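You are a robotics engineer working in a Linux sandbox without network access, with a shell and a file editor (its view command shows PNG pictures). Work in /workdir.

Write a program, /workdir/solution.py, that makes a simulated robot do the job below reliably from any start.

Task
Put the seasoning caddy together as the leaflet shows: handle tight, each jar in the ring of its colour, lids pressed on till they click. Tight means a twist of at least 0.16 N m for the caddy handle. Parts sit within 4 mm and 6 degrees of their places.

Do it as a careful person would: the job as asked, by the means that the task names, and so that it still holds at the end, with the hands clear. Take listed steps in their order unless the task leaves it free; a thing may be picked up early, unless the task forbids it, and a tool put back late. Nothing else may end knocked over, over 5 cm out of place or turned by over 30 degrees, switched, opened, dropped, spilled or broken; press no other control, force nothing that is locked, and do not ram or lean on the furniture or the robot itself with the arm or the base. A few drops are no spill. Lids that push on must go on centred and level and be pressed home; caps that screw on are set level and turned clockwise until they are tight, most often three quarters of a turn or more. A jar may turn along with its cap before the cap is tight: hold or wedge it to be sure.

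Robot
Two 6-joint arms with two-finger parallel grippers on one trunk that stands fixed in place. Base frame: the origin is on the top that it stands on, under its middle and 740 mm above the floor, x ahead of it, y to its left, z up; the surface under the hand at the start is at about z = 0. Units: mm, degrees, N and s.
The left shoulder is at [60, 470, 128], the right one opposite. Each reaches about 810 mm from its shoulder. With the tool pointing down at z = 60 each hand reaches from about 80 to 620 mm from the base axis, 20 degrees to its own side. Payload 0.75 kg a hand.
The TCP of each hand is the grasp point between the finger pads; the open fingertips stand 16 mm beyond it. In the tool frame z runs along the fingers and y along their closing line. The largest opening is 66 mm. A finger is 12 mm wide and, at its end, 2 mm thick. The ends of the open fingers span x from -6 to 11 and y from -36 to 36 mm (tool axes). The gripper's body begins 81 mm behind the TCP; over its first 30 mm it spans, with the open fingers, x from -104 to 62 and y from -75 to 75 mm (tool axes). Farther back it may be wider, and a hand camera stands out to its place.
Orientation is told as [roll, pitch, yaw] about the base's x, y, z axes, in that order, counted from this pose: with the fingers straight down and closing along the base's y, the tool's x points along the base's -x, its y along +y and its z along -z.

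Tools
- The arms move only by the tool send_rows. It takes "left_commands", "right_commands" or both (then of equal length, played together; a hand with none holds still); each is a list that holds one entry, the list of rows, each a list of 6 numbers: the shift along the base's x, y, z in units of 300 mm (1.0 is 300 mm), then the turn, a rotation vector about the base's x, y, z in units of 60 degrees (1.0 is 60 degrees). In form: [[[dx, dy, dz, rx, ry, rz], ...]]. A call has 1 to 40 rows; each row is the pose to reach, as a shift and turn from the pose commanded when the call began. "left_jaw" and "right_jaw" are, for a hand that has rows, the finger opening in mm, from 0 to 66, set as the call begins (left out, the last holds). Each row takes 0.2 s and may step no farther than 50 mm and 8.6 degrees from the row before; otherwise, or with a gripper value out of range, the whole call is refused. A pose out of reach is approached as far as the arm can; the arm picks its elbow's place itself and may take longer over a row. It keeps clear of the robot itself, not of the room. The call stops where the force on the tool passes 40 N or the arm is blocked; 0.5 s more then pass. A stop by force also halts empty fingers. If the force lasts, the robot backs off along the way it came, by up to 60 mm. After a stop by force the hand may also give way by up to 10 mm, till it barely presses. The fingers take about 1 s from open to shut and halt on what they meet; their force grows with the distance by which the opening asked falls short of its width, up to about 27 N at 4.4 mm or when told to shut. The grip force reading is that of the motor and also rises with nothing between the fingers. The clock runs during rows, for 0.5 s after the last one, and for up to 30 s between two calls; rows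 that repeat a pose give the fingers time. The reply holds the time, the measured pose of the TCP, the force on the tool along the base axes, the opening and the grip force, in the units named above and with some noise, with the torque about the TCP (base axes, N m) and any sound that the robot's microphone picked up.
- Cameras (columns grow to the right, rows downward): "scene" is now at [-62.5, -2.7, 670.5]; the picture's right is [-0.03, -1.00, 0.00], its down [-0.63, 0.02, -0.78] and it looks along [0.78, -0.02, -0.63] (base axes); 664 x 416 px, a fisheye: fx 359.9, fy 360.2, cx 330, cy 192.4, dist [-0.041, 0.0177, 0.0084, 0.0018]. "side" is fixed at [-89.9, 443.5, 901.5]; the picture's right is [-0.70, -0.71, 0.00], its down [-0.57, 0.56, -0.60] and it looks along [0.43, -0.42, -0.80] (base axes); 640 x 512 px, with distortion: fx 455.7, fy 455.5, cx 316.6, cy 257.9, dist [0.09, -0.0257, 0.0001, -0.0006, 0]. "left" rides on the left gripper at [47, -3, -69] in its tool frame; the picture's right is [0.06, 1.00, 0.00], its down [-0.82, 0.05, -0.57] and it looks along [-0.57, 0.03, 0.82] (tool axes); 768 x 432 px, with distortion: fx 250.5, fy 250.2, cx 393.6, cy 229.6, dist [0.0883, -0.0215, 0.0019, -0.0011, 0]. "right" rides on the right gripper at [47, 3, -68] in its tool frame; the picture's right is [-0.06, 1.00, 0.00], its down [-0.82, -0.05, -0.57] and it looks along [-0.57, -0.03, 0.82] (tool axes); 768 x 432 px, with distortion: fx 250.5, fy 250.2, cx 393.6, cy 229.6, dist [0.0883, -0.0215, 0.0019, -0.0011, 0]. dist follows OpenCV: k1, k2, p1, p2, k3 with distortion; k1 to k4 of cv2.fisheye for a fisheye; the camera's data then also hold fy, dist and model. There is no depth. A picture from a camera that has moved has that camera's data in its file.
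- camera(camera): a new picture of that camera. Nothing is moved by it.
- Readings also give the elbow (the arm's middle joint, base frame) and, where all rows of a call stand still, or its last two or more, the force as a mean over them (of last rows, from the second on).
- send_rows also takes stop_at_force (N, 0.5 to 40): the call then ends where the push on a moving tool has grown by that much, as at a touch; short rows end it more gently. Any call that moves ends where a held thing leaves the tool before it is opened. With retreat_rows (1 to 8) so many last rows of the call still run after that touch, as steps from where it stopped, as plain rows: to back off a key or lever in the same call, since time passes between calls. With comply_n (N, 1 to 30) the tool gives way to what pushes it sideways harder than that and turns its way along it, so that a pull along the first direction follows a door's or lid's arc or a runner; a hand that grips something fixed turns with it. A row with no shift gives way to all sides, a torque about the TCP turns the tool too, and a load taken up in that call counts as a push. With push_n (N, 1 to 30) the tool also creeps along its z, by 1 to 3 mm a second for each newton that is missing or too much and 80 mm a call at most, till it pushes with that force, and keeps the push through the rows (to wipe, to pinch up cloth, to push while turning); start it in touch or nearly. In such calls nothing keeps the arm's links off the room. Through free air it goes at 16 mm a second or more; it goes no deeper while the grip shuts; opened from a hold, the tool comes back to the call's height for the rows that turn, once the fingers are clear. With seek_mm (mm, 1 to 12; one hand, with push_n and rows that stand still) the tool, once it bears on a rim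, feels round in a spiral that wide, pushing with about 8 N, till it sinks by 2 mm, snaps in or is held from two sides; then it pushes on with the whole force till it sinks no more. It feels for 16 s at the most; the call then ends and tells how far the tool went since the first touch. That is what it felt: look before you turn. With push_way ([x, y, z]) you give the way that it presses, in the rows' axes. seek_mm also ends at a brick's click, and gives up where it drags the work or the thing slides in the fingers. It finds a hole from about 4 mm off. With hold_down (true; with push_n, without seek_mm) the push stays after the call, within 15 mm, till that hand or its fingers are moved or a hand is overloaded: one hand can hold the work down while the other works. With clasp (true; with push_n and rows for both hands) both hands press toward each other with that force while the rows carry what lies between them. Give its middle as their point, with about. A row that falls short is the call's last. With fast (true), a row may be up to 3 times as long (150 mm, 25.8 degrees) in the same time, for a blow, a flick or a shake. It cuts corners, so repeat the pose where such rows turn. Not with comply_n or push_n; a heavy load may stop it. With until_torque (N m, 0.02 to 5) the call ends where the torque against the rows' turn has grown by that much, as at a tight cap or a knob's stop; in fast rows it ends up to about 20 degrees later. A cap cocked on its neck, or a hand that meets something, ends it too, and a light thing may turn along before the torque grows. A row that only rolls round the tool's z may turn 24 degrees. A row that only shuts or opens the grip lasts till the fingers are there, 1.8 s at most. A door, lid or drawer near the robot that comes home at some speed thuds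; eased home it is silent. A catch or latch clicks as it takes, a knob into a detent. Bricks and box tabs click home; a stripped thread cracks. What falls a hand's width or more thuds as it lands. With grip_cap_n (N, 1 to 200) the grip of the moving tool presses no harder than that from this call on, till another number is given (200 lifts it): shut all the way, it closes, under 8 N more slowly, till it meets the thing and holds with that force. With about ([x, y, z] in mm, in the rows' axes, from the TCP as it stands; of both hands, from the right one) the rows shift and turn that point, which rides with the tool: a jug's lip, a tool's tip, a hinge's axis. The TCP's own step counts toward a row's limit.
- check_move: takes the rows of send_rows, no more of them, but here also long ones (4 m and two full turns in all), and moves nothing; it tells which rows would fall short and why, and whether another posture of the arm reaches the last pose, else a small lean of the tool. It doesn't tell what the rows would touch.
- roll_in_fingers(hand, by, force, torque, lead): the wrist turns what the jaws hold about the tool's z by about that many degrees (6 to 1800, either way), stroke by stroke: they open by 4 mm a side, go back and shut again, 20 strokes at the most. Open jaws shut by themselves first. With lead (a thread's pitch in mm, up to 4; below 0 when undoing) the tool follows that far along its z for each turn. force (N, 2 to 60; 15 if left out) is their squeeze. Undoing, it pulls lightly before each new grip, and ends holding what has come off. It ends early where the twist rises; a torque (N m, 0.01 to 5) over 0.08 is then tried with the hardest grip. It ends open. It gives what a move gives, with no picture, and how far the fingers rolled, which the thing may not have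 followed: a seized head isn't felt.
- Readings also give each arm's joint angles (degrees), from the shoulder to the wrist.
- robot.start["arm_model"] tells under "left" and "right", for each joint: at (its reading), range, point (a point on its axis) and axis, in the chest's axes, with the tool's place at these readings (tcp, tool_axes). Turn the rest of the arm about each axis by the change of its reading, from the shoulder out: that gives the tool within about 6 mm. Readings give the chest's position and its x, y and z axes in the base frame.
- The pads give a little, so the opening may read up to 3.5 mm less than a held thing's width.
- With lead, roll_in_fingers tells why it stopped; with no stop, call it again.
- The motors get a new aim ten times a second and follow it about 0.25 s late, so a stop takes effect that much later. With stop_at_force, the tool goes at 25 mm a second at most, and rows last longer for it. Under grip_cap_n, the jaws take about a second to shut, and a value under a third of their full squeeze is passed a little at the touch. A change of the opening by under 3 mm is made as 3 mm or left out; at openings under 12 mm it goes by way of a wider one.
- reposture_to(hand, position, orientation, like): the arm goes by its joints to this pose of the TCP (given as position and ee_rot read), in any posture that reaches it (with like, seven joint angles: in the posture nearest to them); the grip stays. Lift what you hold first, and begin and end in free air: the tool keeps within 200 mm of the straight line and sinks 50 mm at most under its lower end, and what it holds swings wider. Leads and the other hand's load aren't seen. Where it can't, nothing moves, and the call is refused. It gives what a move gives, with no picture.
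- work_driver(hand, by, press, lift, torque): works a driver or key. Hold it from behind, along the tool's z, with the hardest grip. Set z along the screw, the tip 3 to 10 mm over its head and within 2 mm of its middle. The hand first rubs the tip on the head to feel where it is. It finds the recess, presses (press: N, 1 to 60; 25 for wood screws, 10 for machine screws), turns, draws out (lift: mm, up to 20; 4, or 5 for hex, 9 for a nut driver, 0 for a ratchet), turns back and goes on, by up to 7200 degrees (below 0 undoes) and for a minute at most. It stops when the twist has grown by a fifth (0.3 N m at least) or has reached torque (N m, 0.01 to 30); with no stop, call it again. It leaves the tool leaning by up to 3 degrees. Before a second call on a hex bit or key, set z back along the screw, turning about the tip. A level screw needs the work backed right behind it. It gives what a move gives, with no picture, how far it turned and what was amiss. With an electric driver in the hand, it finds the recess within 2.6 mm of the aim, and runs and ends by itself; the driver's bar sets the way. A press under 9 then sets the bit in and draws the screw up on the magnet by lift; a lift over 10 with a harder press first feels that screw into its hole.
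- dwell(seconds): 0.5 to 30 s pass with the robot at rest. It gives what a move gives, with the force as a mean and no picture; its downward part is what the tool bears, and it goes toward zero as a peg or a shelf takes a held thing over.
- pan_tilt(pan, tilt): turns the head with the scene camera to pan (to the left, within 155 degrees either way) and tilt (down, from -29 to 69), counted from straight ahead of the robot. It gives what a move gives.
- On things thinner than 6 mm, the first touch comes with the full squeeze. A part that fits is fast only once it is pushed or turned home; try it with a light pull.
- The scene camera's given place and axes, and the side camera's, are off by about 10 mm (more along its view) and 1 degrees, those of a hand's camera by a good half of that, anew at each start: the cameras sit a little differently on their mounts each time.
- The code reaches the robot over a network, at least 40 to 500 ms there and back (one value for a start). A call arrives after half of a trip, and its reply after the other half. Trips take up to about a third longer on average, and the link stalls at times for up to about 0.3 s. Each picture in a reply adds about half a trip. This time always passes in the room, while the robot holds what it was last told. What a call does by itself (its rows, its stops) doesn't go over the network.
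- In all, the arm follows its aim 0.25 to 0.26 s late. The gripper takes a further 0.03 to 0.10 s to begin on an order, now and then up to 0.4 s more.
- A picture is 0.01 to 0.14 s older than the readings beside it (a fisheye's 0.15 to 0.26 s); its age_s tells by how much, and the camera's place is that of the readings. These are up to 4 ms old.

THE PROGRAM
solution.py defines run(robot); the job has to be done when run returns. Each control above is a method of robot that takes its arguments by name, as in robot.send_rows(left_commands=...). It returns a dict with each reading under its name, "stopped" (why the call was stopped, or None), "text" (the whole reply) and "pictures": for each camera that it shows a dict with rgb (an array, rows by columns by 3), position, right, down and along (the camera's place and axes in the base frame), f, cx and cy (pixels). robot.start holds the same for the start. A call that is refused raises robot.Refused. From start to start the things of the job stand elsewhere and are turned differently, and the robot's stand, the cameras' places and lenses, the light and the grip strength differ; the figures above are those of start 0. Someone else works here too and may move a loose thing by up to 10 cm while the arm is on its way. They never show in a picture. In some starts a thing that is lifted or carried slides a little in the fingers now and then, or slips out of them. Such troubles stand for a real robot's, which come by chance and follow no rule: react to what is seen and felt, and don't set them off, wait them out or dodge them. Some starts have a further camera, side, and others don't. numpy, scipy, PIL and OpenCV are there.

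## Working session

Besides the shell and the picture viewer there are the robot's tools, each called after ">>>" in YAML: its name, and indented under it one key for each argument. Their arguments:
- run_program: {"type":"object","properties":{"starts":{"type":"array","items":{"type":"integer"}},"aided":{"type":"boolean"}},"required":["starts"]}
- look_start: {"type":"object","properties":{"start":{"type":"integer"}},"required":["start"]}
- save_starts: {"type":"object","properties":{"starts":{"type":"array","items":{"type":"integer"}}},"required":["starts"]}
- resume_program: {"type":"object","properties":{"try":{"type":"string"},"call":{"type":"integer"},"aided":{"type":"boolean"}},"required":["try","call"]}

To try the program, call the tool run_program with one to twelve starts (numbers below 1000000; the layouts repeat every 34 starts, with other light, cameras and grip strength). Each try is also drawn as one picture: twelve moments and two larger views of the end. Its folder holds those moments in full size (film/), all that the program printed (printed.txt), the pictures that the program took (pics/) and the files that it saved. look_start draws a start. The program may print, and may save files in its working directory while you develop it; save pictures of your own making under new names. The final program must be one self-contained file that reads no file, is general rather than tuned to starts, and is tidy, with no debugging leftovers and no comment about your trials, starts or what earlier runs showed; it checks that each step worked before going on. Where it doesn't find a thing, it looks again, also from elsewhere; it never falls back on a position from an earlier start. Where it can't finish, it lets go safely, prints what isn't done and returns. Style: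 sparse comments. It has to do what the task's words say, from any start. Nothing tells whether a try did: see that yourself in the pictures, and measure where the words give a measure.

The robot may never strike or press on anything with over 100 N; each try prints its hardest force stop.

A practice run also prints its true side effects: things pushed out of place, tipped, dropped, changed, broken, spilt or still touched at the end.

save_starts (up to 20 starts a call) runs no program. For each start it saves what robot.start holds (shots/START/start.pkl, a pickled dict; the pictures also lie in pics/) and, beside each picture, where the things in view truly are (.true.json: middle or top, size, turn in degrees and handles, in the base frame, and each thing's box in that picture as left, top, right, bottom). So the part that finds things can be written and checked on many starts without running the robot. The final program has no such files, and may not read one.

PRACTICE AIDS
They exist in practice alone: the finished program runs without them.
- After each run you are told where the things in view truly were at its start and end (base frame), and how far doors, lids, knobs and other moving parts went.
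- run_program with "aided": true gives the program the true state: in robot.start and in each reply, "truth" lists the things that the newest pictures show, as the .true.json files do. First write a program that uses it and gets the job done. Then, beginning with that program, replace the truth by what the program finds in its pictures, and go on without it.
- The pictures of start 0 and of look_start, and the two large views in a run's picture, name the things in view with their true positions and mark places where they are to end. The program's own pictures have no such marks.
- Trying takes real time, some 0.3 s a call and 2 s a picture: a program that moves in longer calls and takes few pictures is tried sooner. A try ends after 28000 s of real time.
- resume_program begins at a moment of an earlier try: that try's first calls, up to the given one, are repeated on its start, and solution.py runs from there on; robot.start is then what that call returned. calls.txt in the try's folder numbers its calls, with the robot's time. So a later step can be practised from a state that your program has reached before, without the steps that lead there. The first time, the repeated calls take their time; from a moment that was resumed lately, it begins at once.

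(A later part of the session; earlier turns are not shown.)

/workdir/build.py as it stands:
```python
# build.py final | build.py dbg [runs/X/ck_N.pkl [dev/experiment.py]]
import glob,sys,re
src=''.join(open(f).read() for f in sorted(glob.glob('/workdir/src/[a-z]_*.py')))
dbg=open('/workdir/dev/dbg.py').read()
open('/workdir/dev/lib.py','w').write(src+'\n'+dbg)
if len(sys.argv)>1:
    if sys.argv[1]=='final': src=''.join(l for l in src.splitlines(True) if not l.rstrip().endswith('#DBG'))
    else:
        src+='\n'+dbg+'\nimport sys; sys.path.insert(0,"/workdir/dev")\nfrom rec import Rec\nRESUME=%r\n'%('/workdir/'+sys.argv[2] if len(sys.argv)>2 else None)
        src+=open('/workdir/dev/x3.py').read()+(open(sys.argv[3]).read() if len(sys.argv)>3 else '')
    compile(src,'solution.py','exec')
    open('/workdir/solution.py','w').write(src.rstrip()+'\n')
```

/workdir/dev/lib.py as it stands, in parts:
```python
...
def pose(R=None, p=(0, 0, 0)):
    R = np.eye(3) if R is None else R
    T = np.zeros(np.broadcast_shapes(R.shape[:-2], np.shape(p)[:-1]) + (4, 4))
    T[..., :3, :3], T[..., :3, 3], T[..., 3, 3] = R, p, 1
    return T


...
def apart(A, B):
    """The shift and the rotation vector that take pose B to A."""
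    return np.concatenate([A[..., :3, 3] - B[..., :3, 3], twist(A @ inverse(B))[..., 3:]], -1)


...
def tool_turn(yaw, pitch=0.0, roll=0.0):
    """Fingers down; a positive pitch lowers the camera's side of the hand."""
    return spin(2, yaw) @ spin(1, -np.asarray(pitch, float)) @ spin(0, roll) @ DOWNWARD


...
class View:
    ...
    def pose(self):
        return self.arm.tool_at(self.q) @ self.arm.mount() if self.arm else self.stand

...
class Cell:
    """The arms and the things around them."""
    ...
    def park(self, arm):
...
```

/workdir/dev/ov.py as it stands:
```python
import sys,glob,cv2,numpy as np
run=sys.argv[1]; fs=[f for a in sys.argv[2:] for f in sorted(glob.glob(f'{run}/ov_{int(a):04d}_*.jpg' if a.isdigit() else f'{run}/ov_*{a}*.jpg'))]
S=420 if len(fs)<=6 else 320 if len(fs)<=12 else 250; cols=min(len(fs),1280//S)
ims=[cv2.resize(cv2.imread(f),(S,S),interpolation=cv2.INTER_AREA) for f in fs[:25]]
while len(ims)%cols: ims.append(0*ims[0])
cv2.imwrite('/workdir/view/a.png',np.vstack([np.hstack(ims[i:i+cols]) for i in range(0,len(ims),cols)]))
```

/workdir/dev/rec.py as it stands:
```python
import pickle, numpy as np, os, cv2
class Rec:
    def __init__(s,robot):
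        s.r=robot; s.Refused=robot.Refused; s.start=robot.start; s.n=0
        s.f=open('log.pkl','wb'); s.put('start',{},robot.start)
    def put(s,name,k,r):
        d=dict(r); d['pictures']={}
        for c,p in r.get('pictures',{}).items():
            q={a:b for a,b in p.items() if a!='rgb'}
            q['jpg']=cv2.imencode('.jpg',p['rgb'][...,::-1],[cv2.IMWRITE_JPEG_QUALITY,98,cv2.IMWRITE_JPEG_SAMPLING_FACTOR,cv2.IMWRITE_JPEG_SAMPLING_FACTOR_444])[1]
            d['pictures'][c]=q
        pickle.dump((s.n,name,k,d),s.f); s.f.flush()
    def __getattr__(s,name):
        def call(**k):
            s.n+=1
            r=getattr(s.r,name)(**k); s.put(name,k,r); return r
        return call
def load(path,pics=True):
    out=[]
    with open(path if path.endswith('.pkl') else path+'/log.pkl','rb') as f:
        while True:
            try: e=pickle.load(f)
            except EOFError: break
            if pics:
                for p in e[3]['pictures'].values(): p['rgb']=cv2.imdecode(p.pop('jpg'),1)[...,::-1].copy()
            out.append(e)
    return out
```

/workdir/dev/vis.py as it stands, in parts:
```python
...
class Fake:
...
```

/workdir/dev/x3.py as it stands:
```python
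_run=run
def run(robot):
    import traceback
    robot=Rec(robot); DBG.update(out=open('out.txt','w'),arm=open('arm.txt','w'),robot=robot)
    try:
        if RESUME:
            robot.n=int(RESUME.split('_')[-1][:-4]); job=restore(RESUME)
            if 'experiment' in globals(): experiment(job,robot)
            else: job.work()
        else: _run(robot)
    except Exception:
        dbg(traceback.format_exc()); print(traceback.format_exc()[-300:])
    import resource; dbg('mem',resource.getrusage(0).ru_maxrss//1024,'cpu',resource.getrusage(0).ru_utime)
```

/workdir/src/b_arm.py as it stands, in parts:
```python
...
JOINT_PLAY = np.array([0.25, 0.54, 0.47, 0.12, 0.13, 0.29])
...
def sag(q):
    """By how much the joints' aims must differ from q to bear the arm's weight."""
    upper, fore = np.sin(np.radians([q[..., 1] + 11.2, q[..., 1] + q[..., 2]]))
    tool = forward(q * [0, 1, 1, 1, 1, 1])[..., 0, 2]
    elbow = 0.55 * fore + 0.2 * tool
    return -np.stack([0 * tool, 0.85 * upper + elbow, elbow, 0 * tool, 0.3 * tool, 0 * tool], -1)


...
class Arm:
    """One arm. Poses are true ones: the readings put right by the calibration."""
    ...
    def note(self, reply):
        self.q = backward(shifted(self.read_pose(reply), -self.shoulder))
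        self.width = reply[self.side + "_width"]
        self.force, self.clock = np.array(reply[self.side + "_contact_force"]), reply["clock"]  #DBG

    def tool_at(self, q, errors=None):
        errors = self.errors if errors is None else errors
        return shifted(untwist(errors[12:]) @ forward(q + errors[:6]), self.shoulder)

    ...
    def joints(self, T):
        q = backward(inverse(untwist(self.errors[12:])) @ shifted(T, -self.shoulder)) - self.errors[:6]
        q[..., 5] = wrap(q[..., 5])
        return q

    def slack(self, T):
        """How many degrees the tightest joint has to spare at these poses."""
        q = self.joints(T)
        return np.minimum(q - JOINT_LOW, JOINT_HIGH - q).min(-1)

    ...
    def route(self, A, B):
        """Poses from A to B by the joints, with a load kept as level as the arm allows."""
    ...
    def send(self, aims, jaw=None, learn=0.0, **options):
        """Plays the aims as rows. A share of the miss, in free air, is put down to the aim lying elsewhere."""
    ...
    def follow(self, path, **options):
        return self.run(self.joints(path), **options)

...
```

```bash
cd /workdir && cat > dev/log.sh <<'E'
#!/bin/bash
# log.sh run from to [file]
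awk -v a=$2 -v b=$3 '($1+0>=a && $1+0<=b) || $1 !~ /^[0-9]/' $1/${4:-out}.txt | grep -v "travel.*margin [0-9]" | cut -c1-${W:-170}
E
chmod +x dev/log.sh; dev/log.sh runs/011_start12 75 200; dev/log.sh runs/011_start5 75 400
```

```text
76   spot spacer 0.81 [0.2 -0.4 0.1 -0.1 -0.2 0]
78     arrive [0.7 -0.9 -3.5] 1.18
79     arrive [-0.4 -0.4 0.9] 0.55
81   closed 14.70 [4.1 0.1 2.7 0 0.9 -0.5]
84   load 14.70 [0.7 0.7] [0.3 -0.2 0.4 -0.1 0.1 0.5] [0.2 -0.2 0.5 -0.1 0.2 0.5]
84   caddy 0.76 217 [0 -0.2 0.5 0.2 0.2 0]
85     arrive [0 -1.2 -0.7] 1.25
86     arrive [-0.8 -0.5 0.2] 0.95
87     arrive [0.5 0 -0.1] 0.52
88     sink 11 39.94 29.83 [1.2 -0.1 2.1] [0.5 0.9]
89     sink 11 29.83 19.72 [0.1 0.2 1.8] [1.3 0.7]
90     sink 11 19.72 8.38 [0.3 -0.2 3.0] [0.9 0.9]
91     sink 10.38 8.38 -0.53 [0.5 -0.8 3.8] [0.4 1.0]
94   spot spacer 0.76 [0.4 0.9 0 -0.2 -0.5 0]
94 PUT spacer True 206.30
94 plan spacer [504 277 13.1] 0.72 left hold 14 cost 1.07 0.00 0.00 to [219 -125 18.7] True
97   spot spacer 0.88 [-0.1 -0.2 0.1 -0.5 0.5 0]
99     arrive [0.4 1.2 -1.1] 1.28
100     arrive [-0.4 -1.6 -0.2] 1.64
101     arrive [-0.1 -1.8 -0.8] 1.82
103   closed 15.00 [-1.9 -1.3 1.1 0.3 -0.1 0.1]
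106   load 15.00 [0.8 0.8] [-0.3 0.3 0.1 -0.2 -0.3 0.6] [-0.3 0.3 0.2 -0.2 -0.2 0.5]
106   caddy 0.34 96 [-3.4 -8.1 -0.2 0 0 3.3]
106 RETRY the caddy is not where it was
106 GIVEUP holding
108 mem 304 cpu 31.82
77   spot spacer 0.90 [0.2 -0.2 0.2 0 0.2 0]
79     arrive [1.5 -0.9 -0.9] 1.71
80     arrive [-0.3 1.4 0.1] 1.41
81     arrive [0.4 0.1 -4.0] 0.39
82   closed 14.80 [0.9 0.5 0.8 0 0.3 0]
85   load 14.80 [0.7 0.8] [1.8 -0.1 -2.1 0.3 2.2 -2.1] [1.1 -0.2 0.8 0 0.1 -0.1]
85   caddy 0.81 81 [-1.5 -0.2 0.8 -0.1 0.1 0.1]
86     arrive [0.3 1.8 -0.8] 1.85
87     arrive [0.8 -1.8 0.3] 2.00
88     arrive [1.1 0 -1.3] 1.06
89     arrive [-0.6 0 0.3] 0.58
90     sink 11 40.31 32.14 [2.0 1.0 4.5] [-0.3 0.3]
91     sink 11 32.14 22.74 [2.0 0.8 2.3] [0.1 0.1]
92     sink 11 22.74 12.55 [0.3 0 2.9] [0.5 0.7]
93     sink 11 12.55 2.05 [1.6 0.7 3.0] [0.7 0.6]
94     sink 4.05 2.05 -1.84 [1.2 -0.3 2.3] [0.9 0.3]
97   spot spacer 0.77 [0.9 0.5 -0.1 0.1 -0.4 0]
97 PUT spacer True 225.00
97 plan spacer [521 269 12.4] 1.36 left hold 18 cost 7.21 0.00 0.00 to [218 -213 18.7] True
100   spot spacer 0.90 [-2.2 -1.1 0.5 -0.8 1.0 0]
102     arrive [0.5 1.1 -1.3] 1.18
103     arrive [-0.2 -0.9 -0.1] 0.95
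105   closed 14.50 [1.2 0 0.5 -0.1 0.2 0.2]
108   load 14.50 [0.7 0.8] [-0.4 -0.1 -0.6 0 -0.1 0.1] [-1.5 -0.1 2.6 0.1 3.9 -0.3]
108   caddy 0.56 99 [0.5 1.4 0 0 0.1 0.1]
109     arrive [5.2 2.0 0.8] 5.57
110     arrive [-1.2 -0.2 9.4] 1.17
111     arrive [-0.4 1.7 -3.4] 1.79
112     arrive [-0.1 0.4 1.0] 0.44
113     sink 11 41.01 34.21 [0.2 6.6 1.4] [-0.2 0.1]
114     sink 11 34.21 27.70 [2.0 -2.5 2.4] [-0.6 -0.6]
115     sink 11 27.70 20.62 [1.8 -2.0 1.7] [0 -0.8]
116     sink 11 20.62 13.59 [0.3 1.7 1.6] [-0.7 -0.9]
117     sink 11 13.59 4.48 [-1.3 7.3 0.7] [0 -0.9]
118     sink 6.48 4.48 1.00 [0.3 -3.0 2.1] [-0.4 -1.1]
121   spot spacer 0.71 [-0.5 -1.0 -0.2 -0.4 0.1 0]
121 PUT spacer True 270.10
121 plan spacer [336 301 13.0] 1.74 left hold 14 cost 1.04 0.03 0.00 to [380 -53.3 18.7] True
123   spot spacer 0.82 [0.2 -0.4 0.1 -0.7 -1.3 0]
125     arrive [-0.4 0.2 1.8] 0.45
127   closed 14.50 [1.2 -1.2 1.9 -0.1 -0.2 -0.3]
130   load 14.50 [0.7 0.7] [-0.3 0.1 -0.4 0 -0.6 0.1] [-2.2 0 4.5 -0.4 2.8 1.0]
130   caddy 0.56 159 [0.9 -1.0 -0.3 0 -0.1 -0.2]
131     arrive [-0.4 0.8 -8.6] 0.86
132     arrive [-0.7 1.0 0] 1.20
133     arrive [-0.5 0.1 3.4] 0.47
134     arrive [-0.1 0.3 3.8] 0.35
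135     sink 11 43.85 33.46 [6.8 -10.1 1.6] [-0.5 0.6]
136     sink 11 33.46 20.41 [-5.7 9.4 -1.8] [-0.9 1.4]
137     sink 11 20.41 10.84 [0.6 -1.6 1.0] [-0.6 1.6]
138     sink 11 10.84 2.17 [0.7 -1.5 2.5] [-0.7 1.7]
139     sink 4.17 2.17 1.37 [0.1 -0.7 2.1] [-0.6 1.7]
142   spot spacer 0.75 [-0.3 1.2 -0.1 0 -0.5 0]
142 PUT spacer True 306.00
142 plan spacer [444 224 23.2] 0.81 left hold 11 cost 0.00 0.00 0.00 to [221 -52.8 18.3] True
144   spot spacer 0.66 [-1.7 -1.0 -0.1 -2.1 3.5 0.9]
146     arrive [-0.6 -0.5 -0.9] 0.82
148   closed 14.50 [-0.6 -0.7 1.5 0.3 0.5 0.1]
151   load 14.50 [0.7 0.7] [0.2 -0.3 0.5 0.5 -0.8 0] [0.3 -0.4 0.4 0.4 -0.9 -0.1]
151   caddy 0.54 163 [-0.1 0.1 -0.6 0.1 0 2.7]
152     arrive [0.5 0.8 -0.4] 0.93
153     arrive [1.7 1.6 -3.8] 2.33
154     arrive [1.4 0.8 -1.8] 1.60
155     arrive [1.7 0.4 0.3] 1.71
156     sink 11 40.31 35.84 [1.1 -7.2 10.7] [1.8 -0.4]
157     seek 23.33 l went since the first touch: [-3.5, -7.9, -12.2] chest position: [0.1, 0.0, 128.1] chest axes: [[1.0, 0.0, 0.0], [0.0, 1.0, 0.0], [0.0, 0.0, 1.0]] hea
158     sink 11 23.33 15.79 [2.0 -2.4 2.0] [-1.4 -10.1]
159     sink 11 15.79 9.75 [0 -0.6 2.7] [-0.8 -12.0]
160     sink 11 9.75 3.22 [1.8 -0.7 2.4] [0 -14.9]
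161     sink 5.22 3.22 -0.03 [1.2 -2.6 1.4] [0.5 -17.2]
164   spot spacer 0.75 [3.5 -10.1 0.1 0.5 0.2 0]
164 PUT spacer True 353.20
164 plan plate [328 106 22.8] 0.00 right hold 3 cost 0.39 0.00 0.00 to [300 -134 51.7] True
167   spot plate 0.60 [0 -0.3 -0.1 0 0 0.1]
169     arrive [-0.2 1.6 1.0] 1.59
170     arrive [1.1 1.3 2.4] 1.65
171     arrive [-0.2 -2.2 -4.8] 2.16
172   closed 29.00 [-2.1 -0.7 1.7 0.2 -0.6 0.1]
175   load 29.00 [0.5 0.5] [0 -0.3 0.5 -0.2 0.3 0.3] [0 -0.3 0.5 -0.2 0.3 0.3]
175   caddy 0.00 0 [0 0 0 0 0 0]
176     arrive [0.5 0.4 -1.2] 0.66
177     sink 11 20.77 11.22 [0.4 0.9 1.7] [0.6 1.5]
178     sink 11 11.22 7.99 [-2.0 -3.2 15.2] [0.6 2.3]
179     seek 4.26  128.1] right_elbow: [132.0, -393.0, 415.1] right joints allow a turn about the tool's z of: [40.0, -300.0] the right tool went since the first touch: [
180     sink 6.26 4.26 -1.89 [-5.3 1.1 16.1] [-0.3 3.2]
183   spot plate 0.23 [-6.5 -1.3 -0.3 -1.2 -0.2 0.4]
183 RETRY the plate didn't stay where it was put
191 find_large plate 0.45 [0.4 2.1 0 0 0 2.1]
191 plan plate [301 -132 38.7] 0.00 right hold 13 cost 0.00 0.00 0.00 to [300 -134 51.7] True
193   spot plate 0.32 [0.9 8.8 0.9 0.5 -1.3 0.3]
195     arrive [0 -0.5 0.3] 0.54
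197   closed 26.40 [0.8 1.2 2.2 0.1 0.2 -0.1]
200   load 26.40 [0 0.5] [0.2 0 0 -0.4 0.1 -0.2] [7.7 0 -7.8 -1.5 0.2 0.2]
200   caddy 0.00 0 [0 0 0 0 0 0]
201     arrive [-1.1 -1.6 0.5] 2.00
202     arrive [0.7 -0.7 0.3] 1.32
203     arrive [-0.9 1.2 1.4] 1.60
204     arrive [-0.8 0.9 0.2] 1.34
205     sink 11 22.17 10.81 [1.7 1.1 1.9] [-1.0 1.3]
206     sink 11 10.81 7.07 [-1.8 -3.0 17.2] [0.4 2.9]
207     seek -7.31 l went since the first touch: [-1.9, 1.3, -14.6] chest position: [0.1, 0.0, 128.1] chest axes: [[1.0, 0.0, 0.0], [0.0, 1.0, 0.0], [0.0, 0.0, 1.0]] head
208     sink -5.31 -7.31 -5.67 [0.4 1.0 -4.0] [0.1 3.7]
211   spot plate 0.63 [-1.2 3.2 -1.7 -0.1 0.3 -2.9]
211 PUT plate True 466.50
211 RETRY no hold on the handle gets it to its place
221 find_large plate 0.75 [0.1 0.2 0 0 0 -0.2]
221 RETRY no hold on the handle gets it to its place
223 RETRY no hold on the handle gets it to its place
225 RETRY no hold on the handle gets it to its place
225 GIVEUP no hold on the handle gets it to its place
225 plan jar [445 -236 38.3] 12.31 right hold 3 cost 0.20 0.02 0.00 to [258 -87.5 16.0] True
227   spot jar 0.71 [-4.2 -1.7 0.1 -1.3 1.7 -2.4]
229     arrive [-0.4 -0.4 -1.9] 0.62
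231   closed 52.50 [-0.6 -1.3 0.3 0 -0.1 0.2]
234   load 52.50 [0.5 0.6] [-0.2 -0.1 0.9 1.7 -0.1 2.0] [-0.4 0.6 2.0 1.2 -3.0 2.0]
234   caddy 0.86 268 [-0.1 -0.3 -0.3 0.2 0 0.1]
235     arrive [-1.3 -0.8 -0.1] 1.57
236     arrive [-1.5 -0.3 1.0] 1.57
237     arrive [-1.8 -0.5 0.4] 1.89
238     arrive [-1.8 -2.2 -1.2] 2.85
239     sink 11 36.85 29.67 [0.3 0.7 6.1] [-0.8 -0.8]
240     sink 11 29.67 28.71 [-0.7 -3.3 15.5] [1.7 1.9]
241     seek 21.40 ol went since the first touch: [1.2, -9.9, -7.2] chest position: [0.1, 0.0, 128.1] chest axes: [[1.0, 0.0, 0.0], [0.0, 1.0, 0.0], [0.0, 0.0, 1.0]] head
242     sink 11 21.40 16.63 [-2.7 -8.8 14.7] [4.9 -13.0]
245   load 51.90 [0.4 0.5] [0.8 -0.3 -0.3 0.1 0.4 -0.1] [-1.7 -0.6 3.7 0.4 -0.5 0.7]
245   caddy 0.87 290 [-0.1 -0.1 0.1 0.1 0.1 0.1]
246     arrive [-0.1 1.9 0.6] 1.89
247     arrive [1.5 0.4 0] 1.55
248     arrive [-0.9 0.4 0.9] 1.00
249     arrive [0.8 -0.2 -1.0] 0.85
250     sink 11 36.98 26.61 [0.3 0.3 2.1] [0.6 0.2]
251     sink 11 26.61 20.33 [1.6 -0.6 10.9] [1.9 1.7]
252     sink 11 20.33 20.15 [-2.6 -6.4 16.5] [2.2 2.4]
253     seek 16.90 126.2] right_elbow: [119.0, -375.0, 413.0] right joints allow a turn about the tool's z of: [50.0, -300.0] the right tool went since the first touch: [
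254     sink 11 16.90 4.17 [-2.9 -12.9 18.5] [8.0 -12.0]
255     sink 6.17 4.17 -1.30 [-0.9 -9.9 21.5] [7.8 -15.2]
258   spot jar 0.39 [-2.4 6.3 0 2.3 0 0.3]
258 PUT jar True 569.90
258 plan jar [267 -604 32.5] 4.43 right hold 4 cost 0.05 0.02 0.00 to [340 -173 15.8] True
260   spot jar 0.55 [-1.4 0.5 0 1.5 -0.3 0.6]
262     arrive [0.5 1.5 -1.9] 1.62
263     arrive [0.4 -0.5 -0.8] 0.64
265   closed 51.60 [0 0 1.0 0.2 -0.2 0.1]
268   load 51.60 [0.3 0.6] [-0.4 -0.1 1.4 -0.2 0 0] [-1.4 0.1 -0.6 1.3 -5.6 1.0]
268   caddy 0.89 187 [0.3 0.7 0.1 0 0 -0.1]
269     arrive [-0.1 1.3 -1.0] 1.29
270     arrive [0.7 1.0 0.8] 1.20
271     arrive [0.2 -0.4 0.1] 0.42
272     sink 11 38.10 31.91 [-0.1 0.1 11.5] [-0.7 0.5]
273     sink 11 31.91 30.87 [-0.3 0.4 14.5] [-1.3 4.6]
274     seek 3.31 l went since the first touch: [0.3, -7.5, -28.2] chest position: [0.1, 0.0, 128.1] chest axes: [[1.0, 0.0, 0.0], [0.0, 1.0, 0.0], [0.0, 0.0, 1.0]] head 
275     sink 5.31 3.31 2.21 [0.6 -0.8 14.5] [-3.1 0.7]
278   spot jar 0.72 [0.6 -3.3 0.4 0.3 -0.4 0]
278 PUT jar True 614.20
278 plan jar [337 -460 42.8] 0.71 right hold 4 cost 0.00 0.00 0.00 to [342 -88.7 15.9] True
280   spot jar 0.65 [0.1 0 0 0.7 0.2 0]
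282     arrive [-0.7 1.4 0.2] 1.53
283     arrive [0 -2.3 0.9] 2.30
284     arrive [1.6 0.4 -0.3] 1.64
286   closed 51.60 [1.0 1.1 -0.5 0.2 0 -0.3]
289   load 51.60 [0.6 0.6] [0.2 -0.3 -1.2 0.2 0.1 0.1] [0.2 -0.3 -1.2 0.2 0.1 0.1]
289   caddy 0.81 212 [0.6 -2.0 -0.3 0 -0.1 -0.4]
290     arrive [1.4 -2.6 -1.9] 2.96
291     arrive [-0.9 -1.7 -2.8] 1.90
292     arrive [0 -0.5 3.6] 0.52
293     arrive [1.3 0.4 2.4] 1.31
294     sink 11 40.36 29.07 [1.9 1.5 1.2] [0.1 0.9]
295     sink 11 29.07 18.89 [0.9 1.1 1.1] [-0.5 0.3]
296     sink 11 18.89 9.40 [0.8 0.5 0.9] [-0.4 0.5]
297     sink 11 9.40 3.20 [1.7 1.7 12.5] [-0.2 1.1]
298     sink 5.20 3.20 3.20 [1.3 0.2 12.9] [-0.1 1.2]
301   spot jar 0.72 [1.9 -0.3 0.3 -0.2 -1.5 0.1]
301 PUT jar True 652.10
301 plan jar [286 -386 42.5] 0.44 right hold 4 cost 0.00 0.00 0.00 to [257 -173 15.6] True
303   spot jar 0.78 [-0.2 0.6 0.7 0.8 0.4 0]
305     arrive [0.6 -1.7 1.8] 1.80
306     arrive [1.0 1.1 -0.5] 1.50
307     arrive [1.1 0.7 1.1] 1.32
309   closed 51.60 [0.6 0.1 0.4 0 0.3 0]
312   load 51.60 [0.5 0.6] [0.4 -0.1 -0.1 -0.3 -0.5 0] [-0.1 -0.3 2.0 -1.0 -10.6 -1.5]
312   caddy 0.75 126 [-0.2 0.3 0.4 0.1 0.1 0]
313     arrive [2.4 -0.8 0.5] 2.54
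314     arrive [-0.9 1.6 1.6] 1.86
315     arrive [-0.5 -0.1 0.7] 0.53
316     sink 11 38.72 30.26 [1.4 -1.4 10.3] [-0.5 -0.7]
317     sink 11 30.26 26.77 [2.5 -4.0 16.7] [4.4 -2.3]
318     seek 30.25 right_elbow: [107.8, -411.1, 424.1] right joints allow a turn about the tool's z of: [90.0, -250.0] the right tool went since the first touch: [-12.1, 
319     sink 11 30.25 27.15 [4.1 -8.4 28.6] [-4.7 3.8]
322   load 51.90 [0.6 0.7] [-0.6 0.1 -1.6 0.1 -1.4 0.1] [-0.2 0.4 -4.4 -1.6 -1.4 -3.1]
322   caddy 0.78 127 [0.1 1.2 -0.1 0.1 0.1 -0.2]
323     arrive [-0.2 1.0 -1.7] 0.99
324     arrive [1.2 1.9 -0.6] 2.26
325     arrive [0.2 0 0.1] 0.17
326     sink 11 38.08 29.91 [1.1 0.2 5.6] [-0.4 0.4]
327     sink 11 29.91 27.54 [3.3 -1.2 14.5] [1.8 -1.6]
328     seek 26.75 ol went since the first touch: [1.7, -6.1, -1.1] chest position: [0.1, 0.0, 128.1] chest axes: [[1.0, 0.0, 0.0], [0.0, 1.0, 0.0], [0.0, 0.0, 1.0]] head
329     sink 11 26.75 18.73 [3.8 -0.1 9.5] [13.2 -5.3]
330     sink 11 18.73 18.33 [-2.2 -7.9 28.9] [13.1 -4.9]
333   load 50.80 [0.3 0.5] [-0.1 0.3 0.6 0.4 0.9 0.3] [2.3 -0.5 -2.2 0.6 12.8 0.1]
333   caddy 0.76 104 [-0.6 -0.2 0 0.1 0.1 0.3]
334     arrive [-0.3 0.2 1.1] 0.42
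335     sink 11 39.08 29.20 [1.5 1.6 5.5] [-1.2 -0.8]
336     sink 11 29.20 26.52 [2.3 -1.8 14.9] [2.8 -2.9]
337     seek 18.72 ol went since the first touch: [2.1, -1.0, -7.6] chest position: [0.1, 0.0, 128.1] chest axes: [[1.0, 0.0, 0.0], [0.0, 1.0, 0.0], [0.0, 0.0, 1.0]] head
338     sink 11 18.72 18.21 [-4.6 -6.0 24.8] [8.4 -1.9]
339 RETRY the jar doesn't go into its place
339 GIVEUP holding
341 mem 320 cpu 45.34
```

```bash
cd /workdir && python3 dev/ov.py runs/011_start5 130 151 234 268 && cp view/a.png view/b.png && python3 dev/ov.py runs/011_start12 84 106; W=150 dev/log.sh runs/011_start5 144 156 arm;  W=150 dev/log.sh runs/011_start5 227 240 arm
```

```text
145 left 3 learn 1.00 miss [0.7 1.4 0.2 -0.1 -0.2 0.4] dq [1.8 -1.9 2.7 0.3 -3.1 -1.8] q [-31.3 27.4 85.6 -1.5 71.7 50.0] F [0.1 0 2.5] w 36.50 
146 left 5 learn 1.00 miss [-0.5 -0.6 -0.8 0.3 0.4 -0.2] dq [-1.2 4.0 -4.8 0.8 6.3 -0.1] q [-31.6 28.8 85.6 -1.5 70.9 50.3] F [-0.8 -0.3 1.8] w 36.50 
147 left 2 learn 0.00 miss [0.4 -0.5 -0.5 -0.1 -0.1 0] dq [-0.2 0.6 -0.1 -0.2 -2.0 0] q [-31.6 29.0 85.8 -1.5 70.4 50.3] F [0.7 -0.3 2.4] w 36.50 
148 left 1 learn 0.00 miss [-0.6 0.1 -0.9 0.1 0.1 0] dq [-0.3 0.6 0.9 0.1 -0.1 -0.1] q [-31.6 29.1 85.9 -1.5 70.4 50.3] F [0.8 0.2 3.3] w 14.50 
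149 left 5 learn 1.00 miss [0.5 -0.5 -3.1 0 0.1 -0.1] dq [0 4.0 -0.2 -0.7 -2.5 1.1] q [-31.6 25.9 81.6 -1.4 78.0 49.9] F [-0.1 0.2 -3.7] w 14.50 
150 left 14 learn 1.00 miss [-5.8 -3.4 5.1 -0.6 -0.1 -0.4] dq [-6.4 -2.0 -6.2 -1.1 2.1 -1.9] q [-73.9 43.6 46.0 2.2 92.3 53.5] F [0.7 -0.9 2.5] w 14.5
152 left 5 learn 1.00 miss [0.6 0.7 -0.4 0.1 0.3 0.2] dq [1.7 0.7 -0.6 -2.5 1.9 0.3] q [-73.9 45.3 47.4 2.9 90.4 50.2] F [1.0 -1.0 2.5] w 14.50 
153 left 5 learn 0.60 miss [1.7 1.4 -3.8 0.3 0 0.2] dq [1.8 0.6 6.3 1.0 -4.5 -0.1] q [-73.9 45.3 48.1 3.3 89.7 50.1] F [0.9 -3.7 1.8] w 14.50 
154 left 5 learn 0.60 miss [1.4 0.7 -1.8 0 0 0.1] dq [1.6 -0.2 3.8 0.1 -3.2 0] q [-73.9 45.2 47.8 3.2 89.9 50.1] F [0 -1.4 1.1] w 14.50 
155 left 5 learn 0.60 miss [1.6 0.4 0.3 -0.2 -0.1 -0.1] dq [1.5 -1.9 3.0 0.7 -2.9 2.0] q [-73.9 45.0 47.8 3.2 89.9 50.3] F [0.5 2.8 1.4] w 14.50 
156 left 4 learn 0.00 miss [0.6 -0.5 6.5 -0.3 -0.1 0.1] dq [0.6 -2.3 -8.2 -0.3 7.7 0.3] q [-73.9 45.0 48.6 3.2 88.7 50.3] F [1.1 -7.2 10.7] w 14.50 
228 right 3 learn 1.00 miss [0.3 -0.3 1.6 -0.1 0 -0.2] dq [-0.5 -0.3 -2.6 0 3.6 1.5] q [32.9 25.8 82.0 -1.1 77.2 140] F [1.3 -0.1 3.5] w 66.10 
229 right 5 learn 1.00 miss [-0.4 -0.4 -1.9 0 0.2 -0.1] dq [-0.6 1.2 2.0 0.9 -1.9 0.7] q [32.9 26.6 83.5 -1.1 74.9 140] F [2.0 0.9 1.8] w 66.10 
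230 right 2 learn 0.00 miss [-0.9 0.2 0 0 0 0] dq [0.8 -1.2 2.0 0.1 -0.8 0.8] q [33.0 26.6 83.8 -1.0 74.6 140] F [1.2 0.1 2.0] w 66.10 
231 right 1 learn 0.00 miss [0 0.1 0.7 -0.1 -0.3 -0.1] dq [1.0 -1.5 1.0 -2.0 -1.1 2.6] q [33.1 26.6 83.9 -1.3 74.5 140] F [1.2 0.5 3.5] w 52.50 
232 right 5 learn 1.00 miss [-1.6 1.2 -5.7 -0.3 0.5 0] dq [2.3 4.9 3.5 0.3 -2.9 2.7] q [33.3 24.2 79.0 -1.2 82.4 140] F [0 -0.9 -4.8] w 52.50 
233 right 11 learn 1.00 miss [3.8 2.4 2.6 0.3 -0.2 0.1] dq [-3.1 3.7 -10.1 0.5 3.0 -3.4] q [59.4 11.9 92.7 7.8 68.9 133] F [0.8 0.6 1.0] w 52.50 
235 right 5 learn 1.00 miss [-1.4 -0.7 -0.1 -0.1 -0.1 0.1] dq [1.9 -2.2 3.2 -1.7 -1.0 1.5] q [59.4 10.3 99.0 9.4 61.7 130] F [1.4 1.1 1.4] w 52.50 
236 right 5 learn 0.60 miss [-1.5 -0.2 1.1 0 0 0.1] dq [1.7 -2.2 0.9 -0.3 1.4 1.0] q [59.3 10.3 98.7 9.6 62.0 130] F [2.2 0.8 1.0] w 52.50 
237 right 5 learn 0.60 miss [-1.8 -0.4 0.5 0 0 0] dq [2.0 -2.5 2.5 -0.4 -0.1 2.1] q [59.4 10.3 98.9 9.6 61.8 130] F [0.7 0.8 1.6] w 52.50 
238 right 5 learn 0.60 miss [-1.5 -1.8 -1.1 -0.3 0.2 0.1] dq [0.2 -1.3 3.8 0.6 1.3 -0.4] q [59.2 10.4 99.0 9.6 62.0 129] F [-1.2 -1.9 0.6] w 52.50 
239 right 4 learn 0.00 miss [0.7 0.9 3.8 0.5 -0.2 0.3] dq [-0.7 -3.5 -2.3 1.2 0.7 -4.0] q [59.1 10.8 100 9.9 60.1 129] F [0.3 0.7 6.1] w 52.20 
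240 right 4 learn 0.00 miss [2.3 1.4 10.0 1.0 -0.6 0.1] dq [-2.0 -9.4 -5.8 0.4 3.8 -2.6] q [59.0 10.6 101 10.1 58.6 128] F [-0.7 -3.3 15.5] w 51.90 
```

View /workdir/view/b.png

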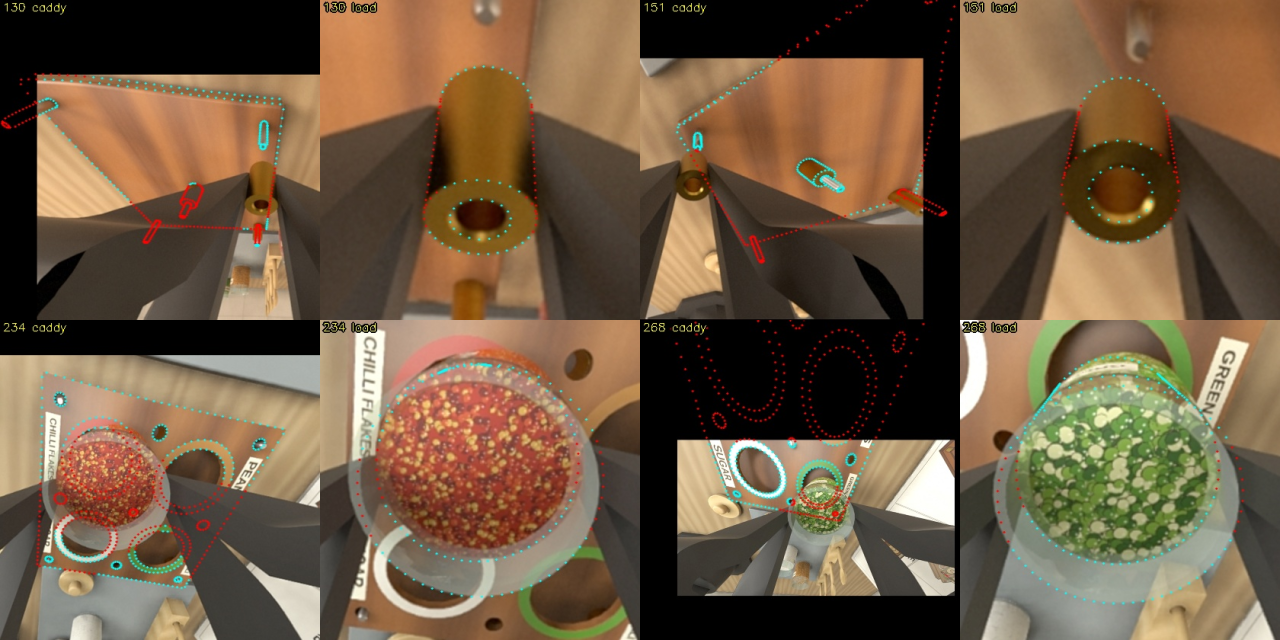

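View /workdir/view/a.png

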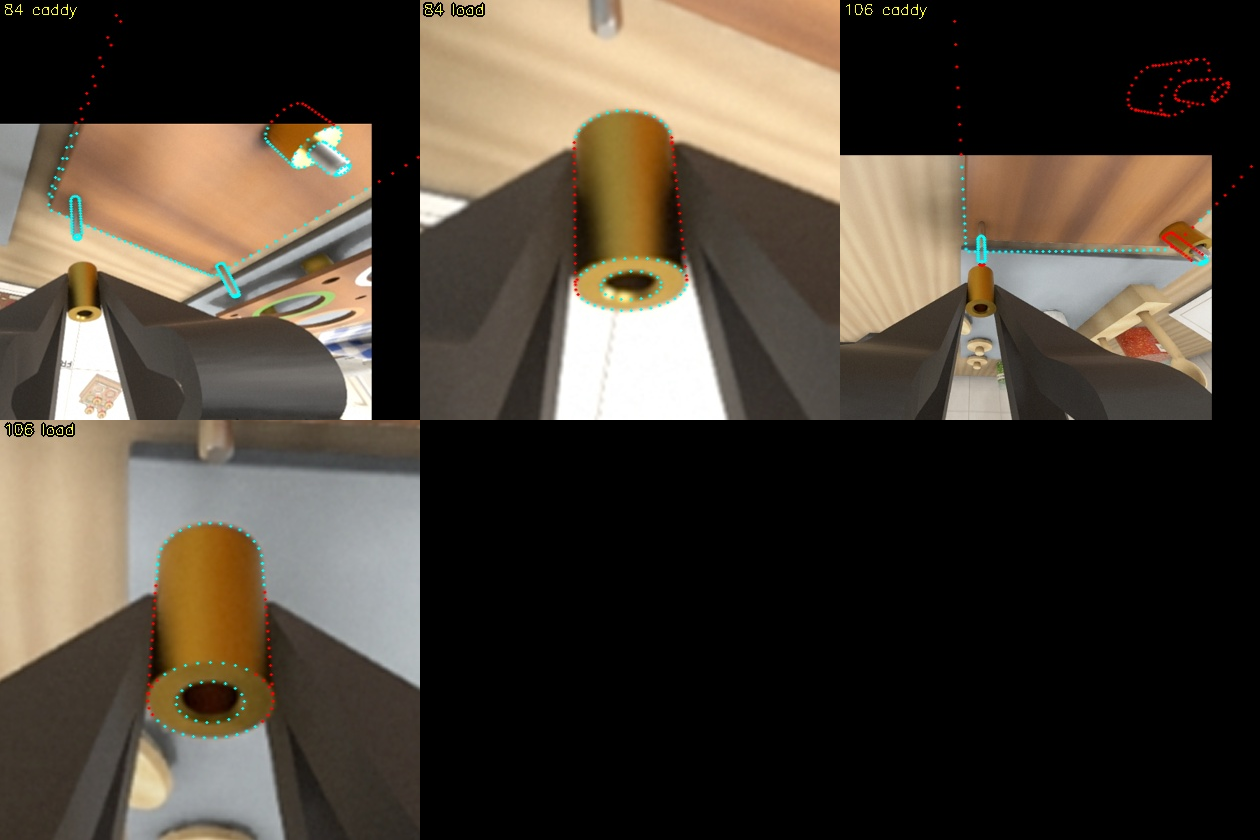

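```bash
cd /workdir && cat > dev/e1.py <<'E'
def _run(robot):
    rng=np.random.default_rng(1); out=[]
    c=Cell(robot); c.park(c.arms[1]); c.park(c.arms[0]); arm=c.arms[1]
    for P,R in (((300,-100,130),tool_turn(40)),((330,-330,130),tool_turn(-30)),((300,120,150),tool_turn(70,25))):
        G=pose(R,P)
        if arm.slack(G)<0: G=pose(tool_turn(70,-25),P)
        arm.follow(arm.route(arm.tool,G)); q0=arm.joints(G); centre=q0+sag(q0)
        def rec(tag): out.append((P,tag,arm.q-q0,apart(arm.tool,G)))
        def away():
            arm.send(np.array([centre+rng.choice([-1,1],6)*1.2]*2))
        for name,hold,n,top in (('a1x12',1,12,2.6),('a1x24',1,24,2.6),('a2x8',2,8,1.7),('a2x16',2,16,1.7)):
            for rep in range(4):
                away()
                amp=np.linspace(top,.5,n)*(-1)**np.arange(n)
                arm.send(np.vstack([centre+np.repeat(amp,hold)[:,None]*JOINT_PLAY,centre])); rec(name)
        for rep in range(5):
            away(); last=np.sign(arm.aim-centre)
            for it in range(6):
                e=q0-arm.q; go=np.abs(e)>.045; s=np.sign(e)
                aim=arm.aim+go*(e*(.85 if it==0 else 1)+(s!=last)*s*1.6*JOINT_PLAY); last=np.where(go,s,last)
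                arm.send(np.array([aim]*2)); rec('n%d'%it)
    pickle.dump(out,open('e1.pkl','wb'))
E
python3 - <<'E'
s=open('/workdir/build.py').read()
s=s.replace("if len(sys.argv)>2 else None","if len(sys.argv)>2 and sys.argv[2]!='-' else None")
open('/workdir/build.py','w').write(s)
E
python3 build.py dbg - dev/e1.py
```

```text
(no output)
```

>>> run_program:
  starts: [5,12]

```text
start 5: the program ran to its end; ended at 291 s after 141 calls; force stops 0; side effects: none; picture: runs/012_start5/film.png
truly, at the start (base frame, mm): caddy base middle [300.0, -130.0, 31.0], turned -90.0 degrees; brass spacer middle [167.0, 232.0, 13.0], turned -54.0 degrees; brass spacer middle [440.0, 229.0, 23.0], turned -114.0 degrees; brass spacer middle [515.0, 274.0, 13.0], turned -156.0 degrees; brass spacer middle [331.0, 305.0, 13.0], turned 80.0 degrees; jar holder plate middle [325.0, 110.0, 23.0], turned -90.0 degrees; chilli flake jar middle [446.0, -231.0, 38.0], turned -152.0 degrees; seasoning spoon middle [420.0, -310.0, 65.0], turned -90.0 degrees; sugar jar middle [288.0, -382.0, 43.0], turned 77.0 degrees; seasoning spoon middle [420.0, -380.0, 65.0], turned -90.0 degrees; peanut jar middle [340.0, -456.0, 43.0], turned -90.0 degrees; seasoning spoon middle [420.0, -450.0, 65.0], turned -90.0 degrees; green chilli jar middle [268.0, -603.0, 33.0], turned 141.0 degrees; seasoning spoon middle [420.0, -520.0, 65.0], turned -90.0 degrees; caddy handle middle [492.0, 149.0, 12.0], turned 141.0 degrees; jar lid middle [251.0, -463.0, 23.0], turned 5.0 degrees
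truly, at the end (base frame, mm): caddy base middle [300.0, -130.0, 31.0], turned -90.0 degrees; brass spacer middle [167.0, 232.0, 13.0], turned -54.0 degrees; brass spacer middle [440.0, 229.0, 23.0], turned -114.0 degrees; brass spacer middle [515.0, 274.0, 13.0], turned -156.0 degrees; brass spacer middle [331.0, 305.0, 13.0], turned 80.0 degrees; jar holder plate middle [325.0, 110.0, 23.0], turned -90.0 degrees; chilli flake jar middle [446.0, -231.0, 38.0], turned -152.0 degrees; seasoning spoon middle [420.0, -310.0, 65.0], turned -90.0 degrees; sugar jar middle [288.0, -382.0, 43.0], turned 77.0 degrees; seasoning spoon middle [420.0, -380.0, 65.0], turned -90.0 degrees; peanut jar middle [340.0, -456.0, 43.0], turned -90.0 degrees; seasoning spoon middle [420.0, -450.0, 65.0], turned -90.0 degrees; green chilli jar middle [268.0, -603.0, 33.0], turned 141.0 degrees; seasoning spoon middle [420.0, -520.0, 65.0], turned -90.0 degrees; caddy handle middle [492.0, 149.0, 12.0], turned 141.0 degrees; jar lid middle [251.0, -463.0, 23.0], turned 5.0 degrees
tattr(s.r,name)(**k); s.put(name,k,r); return r
           ~~~~~~~~~~~~^^
Refused: row 1 steps farther than a row can; nothing moved

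start 12: the program ran to its end; ended at 274 s after 141 calls; force stops 0; side effects: none; picture: runs/012_start12/film.png
truly, at the start (base frame, mm): caddy base middle [298.0, -43.0, 31.0], turned -89.0 degrees; brass spacer middle [183.0, 380.0, 13.0], turned -114.0 degrees; brass spacer middle [151.0, 189.0, 13.0], turned -55.0 degrees; brass spacer middle [499.0, 281.0, 13.0], turned 17.0 degrees; brass spacer middle [201.0, 186.0, 13.0], turned 144.0 degrees; jar holder plate middle [337.0, 202.0, 23.0], turned -89.0 degrees; chilli flake jar middle [518.0, -318.0, 33.0], turned 146.0 degrees; seasoning spoon middle [420.0, -210.0, 65.0], turned -90.0 degrees; sugar jar middle [340.0, -274.0, 43.0], turned -90.0 degrees; seasoning spoon middle [420.0, -280.0, 65.0], turned -90.0 degrees; peanut jar middle [367.0, -354.0, 43.0], turned 114.0 degrees; seasoning spoon middle [420.0, -350.0, 65.0], turned -90.0 degrees; green chilli jar middle [329.0, -527.0, 33.0], turned -128.0 degrees; seasoning spoon middle [420.0, -420.0, 65.0], turned -90.0 degrees; caddy handle middle [499.0, 390.0, 12.0], turned -12.0 degrees; jar lid middle [241.0, -378.0, 23.0], turned 13.0 degrees
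truly, at the end (base frame, mm): caddy base middle [298.0, -43.0, 31.0], turned -89.0 degrees; brass spacer middle [183.0, 380.0, 13.0], turned -114.0 degrees; brass spacer middle [151.0, 189.0, 13.0], turned -55.0 degrees; brass spacer middle [499.0, 281.0, 13.0], turned 17.0 degrees; brass spacer middle [201.0, 186.0, 13.0], turned 144.0 degrees; jar holder plate middle [337.0, 202.0, 23.0], turned -89.0 degrees; chilli flake jar middle [518.0, -318.0, 33.0], turned 146.0 degrees; seasoning spoon middle [420.0, -210.0, 65.0], turned -90.0 degrees; sugar jar middle [269.0, -215.0, 43.0], turned -89.0 degrees; seasoning spoon middle [420.0, -280.0, 65.0], turned -90.0 degrees; peanut jar middle [367.0, -354.0, 43.0], turned 114.0 degrees; seasoning spoon middle [420.0, -350.0, 65.0], turned -90.0 degrees; green chilli jar middle [329.0, -527.0, 33.0], turned -128.0 degrees; seasoning spoon middle [420.0, -420.0, 65.0], turned -90.0 degrees; caddy handle middle [499.0, 390.0, 12.0], turned -12.0 degrees; jar lid middle [241.0, -378.0, 23.0], turned 13.0 degrees
tattr(s.r,name)(**k); s.put(name,k,r); return r
           ~~~~~~~~~~~~^^
Refused: row 1 steps farther than a row can; nothing moved
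```

```bash
cd /workdir && cat > dev/t32.py <<'E'
from vis import *
for run in ('runs/012_start5','runs/012_start12'):
    L=load(run,False); st=load(run)[0][3]; arm=Arm(Fake(st),'right')
    S=[]
    for n,name,k,r in L:
        if name=='send_rows' and 'right_commands' in k:
            arm.note(r); S.append((n,len(k['right_commands'][0]),arm.q.copy()))
    i=[j for j,s in enumerate(S) if s[1]==13 and S[j-1][1]==2]
    for p,(P,R) in enumerate((((300,-100,130),tool_turn(40)),((330,-330,130),tool_turn(-30)))):
        G=pose(R,P); q0=arm.joints(G); j=i[4*p]
        print(run,P,q0)
        for name in ('a1x12','a1x24','a2x8','a2x16'):
            Q=np.array([S[j+2*r][2] for r in range(4)]); j+=8
            print(' ',name,'mean',(Q-q0).mean(0),'sd',Q.std(0,ddof=1),'mm',arm.tool_at(Q)[:,:3,3].std(0,ddof=1))
        Q=np.array([[S[j+7*r+it][2] for it in range(6)] for r in range(5)])
        for it in range(6):
            print('  n',it,'rms',np.sqrt(((Q[:,it]-q0)**2).mean(0)),'mm',np.sqrt(((arm.tool_at(Q[:,it])[:,:3,3]-P)**2).mean(0)))
E
python3 dev/t32.py
```

```text
runs/012_start5 (300, -100, 130) [57.04 17.77 84.9   0.   77.33 17.04]
  a1x12 mean [ 0.11 -0.01 -0.29 -0.18  0.48  0.3 ] sd [0.15 0.12 0.24 0.06 0.21 0.17] mm [1.23 0.97 0.99]
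  a1x24 mean [ 0.25  0.03 -0.5  -0.18  0.42  0.27] sd [0.12 0.06 0.19 0.07 0.37 0.18] mm [0.55 0.73 0.85]
  a2x8 mean [ 0.19 -0.13 -0.55 -0.21  0.46  0.24] sd [0.05 0.06 0.14 0.08 0.11 0.05] mm [0.58 0.41 0.47]
  a2x16 mean [ 0.21  0.06 -0.3  -0.21  0.33  0.13] sd [0.1  0.08 0.17 0.08 0.24 0.07] mm [0.87 0.51 1.42]
  n 0 rms [0.32 0.41 0.3  0.32 0.29 0.31] mm [2.52 0.95 3.1 ]
  n 1 rms [0.09 0.31 0.35 0.12 0.21 0.05] mm [0.84 1.03 1.73]
  n 2 rms [0.14 0.14 0.29 0.14 0.28 0.26] mm [0.55 0.59 0.92]
  n 3 rms [0.1  0.22 0.28 0.1  0.24 0.17] mm [0.51 1.05 1.03]
  n 4 rms [0.03 0.21 0.25 0.06 0.18 0.1 ] mm [0.39 0.71 1.06]
  n 5 rms [0.09 0.15 0.15 0.07 0.17 0.16] mm [0.67 0.32 0.88]
runs/012_start5 (330, -330, 130) [ 27.42  -7.03 117.17   0.    69.85  57.42]
  a1x12 mean [-0.18  0.32  0.08  0.13 -0.09 -0.15] sd [0.13 0.04 0.11 0.15 0.11 0.1 ] mm [0.57 0.85 0.7 ]
  a1x24 mean [-0.2   0.37  0.19  0.13 -0.19  0.  ] sd [0.07 0.17 0.19 0.05 0.07 0.1 ] mm [0.9  0.44 0.79]
  a2x8 mean [-0.21  0.29  0.23  0.08 -0.35 -0.01] sd [0.13 0.1  0.11 0.03 0.12 0.09] mm [0.56 0.95 0.73]
  a2x16 mean [-0.24  0.23  0.1   0.01  0.03  0.01] sd [0.07 0.16 0.13 0.1  0.19 0.08] mm [0.42 0.59 1.23]
  n 0 rms [0.48 0.23 0.31 0.22 0.3  0.4 ] mm [1.24 2.56 1.63]
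  n 1 rms [0.13 0.18 0.16 0.11 0.19 0.17] mm [0.73 0.57 0.76]
  n 2 rms [0.09 0.1  0.11 0.22 0.18 0.17] mm [0.93 0.46 0.57]
  n 3 rms [0.1  0.15 0.12 0.08 0.34 0.18] mm [1.33 0.73 1.14]
  n 4 rms [0.17 0.16 0.1  0.1  0.24 0.38] mm [0.9  0.77 0.55]
  n 5 rms [0.12 0.1  0.15 0.12 0.17 0.09] mm [0.62 0.49 0.7 ]
runs/012_start12 (300, -100, 130) [57.03 17.8  84.82  0.   77.38 17.03]
  a1x12 mean [-0.13  0.31 -0.19  0.15  0.02 -0.09] sd [0.07 0.24 0.09 0.09 0.19 0.14] mm [0.77 0.42 2.21]
  a1x24 mean [-0.02  0.09 -0.11  0.1   0.07  0.01] sd [0.09 0.04 0.17 0.12 0.12 0.05] mm [0.57 0.7  0.51]
  a2x8 mean [-0.03  0.19 -0.03  0.13  0.01 -0.04] sd [0.04 0.1  0.18 0.1  0.12 0.03] mm [0.65 1.14 0.42]
  a2x16 mean [-0.04  0.18  0.04  0.17  0.07  0.02] sd [0.03 0.03 0.12 0.04 0.15 0.08] mm [0.5  0.77 0.76]
  n 0 rms [0.3  0.42 0.34 0.29 0.45 0.22] mm [2.27 0.97 3.95]
  n 1 rms [0.09 0.12 0.12 0.13 0.15 0.08] mm [0.38 0.66 0.84]
  n 2 rms [0.03 0.06 0.21 0.16 0.16 0.17] mm [0.46 0.77 1.  ]
  n 3 rms [0.03 0.05 0.07 0.19 0.11 0.2 ] mm [0.52 0.44 0.56]
  n 4 rms [0.06 0.08 0.18 0.2  0.21 0.17] mm [0.33 0.94 0.7 ]
  n 5 rms [0.06 0.05 0.18 0.16 0.14 0.26] mm [0.76 0.87 0.98]
runs/012_start12 (330, -330, 130) [ 27.42  -7.   117.1    0.    69.9   57.42]
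  a1x12 mean [-0.14  0.16 -0.08 -0.12 -0.04  0.21] sd [0.05 0.05 0.13 0.09 0.16 0.09] mm [1.07 0.58 0.76]
  a1x24 mean [-0.21  0.26 -0.12 -0.1   0.01  0.18] sd [0.04 0.15 0.13 0.05 0.07 0.18] mm [0.62 0.36 0.16]
  a2x8 mean [-0.11  0.32 -0.06 -0.12 -0.13  0.33] sd [0.1  0.09 0.06 0.07 0.09 0.13] mm [0.44 0.69 0.34]
  a2x16 mean [-0.16  0.34 -0.11 -0.14 -0.16  0.24] sd [0.11 0.1  0.1  0.04 0.16 0.11] mm [0.13 0.57 0.44]
  n 0 rms [0.44 0.15 0.14 0.21 0.15 0.33] mm [0.76 2.37 1.04]
  n 1 rms [0.09 0.07 0.08 0.14 0.15 0.19] mm [0.29 0.48 0.63]
  n 2 rms [0.08 0.19 0.1  0.09 0.28 0.24] mm [1.2  0.69 0.84]
  n 3 rms [0.09 0.07 0.1  0.09 0.12 0.17] mm [0.73 0.74 0.41]
  n 4 rms [0.09 0.08 0.07 0.09 0.16 0.2 ] mm [0.37 0.62 0.49]
  n 5 rms [0.1  0.06 0.05 0.1  0.13 0.16] mm [0.45 0.64 0.25]
```

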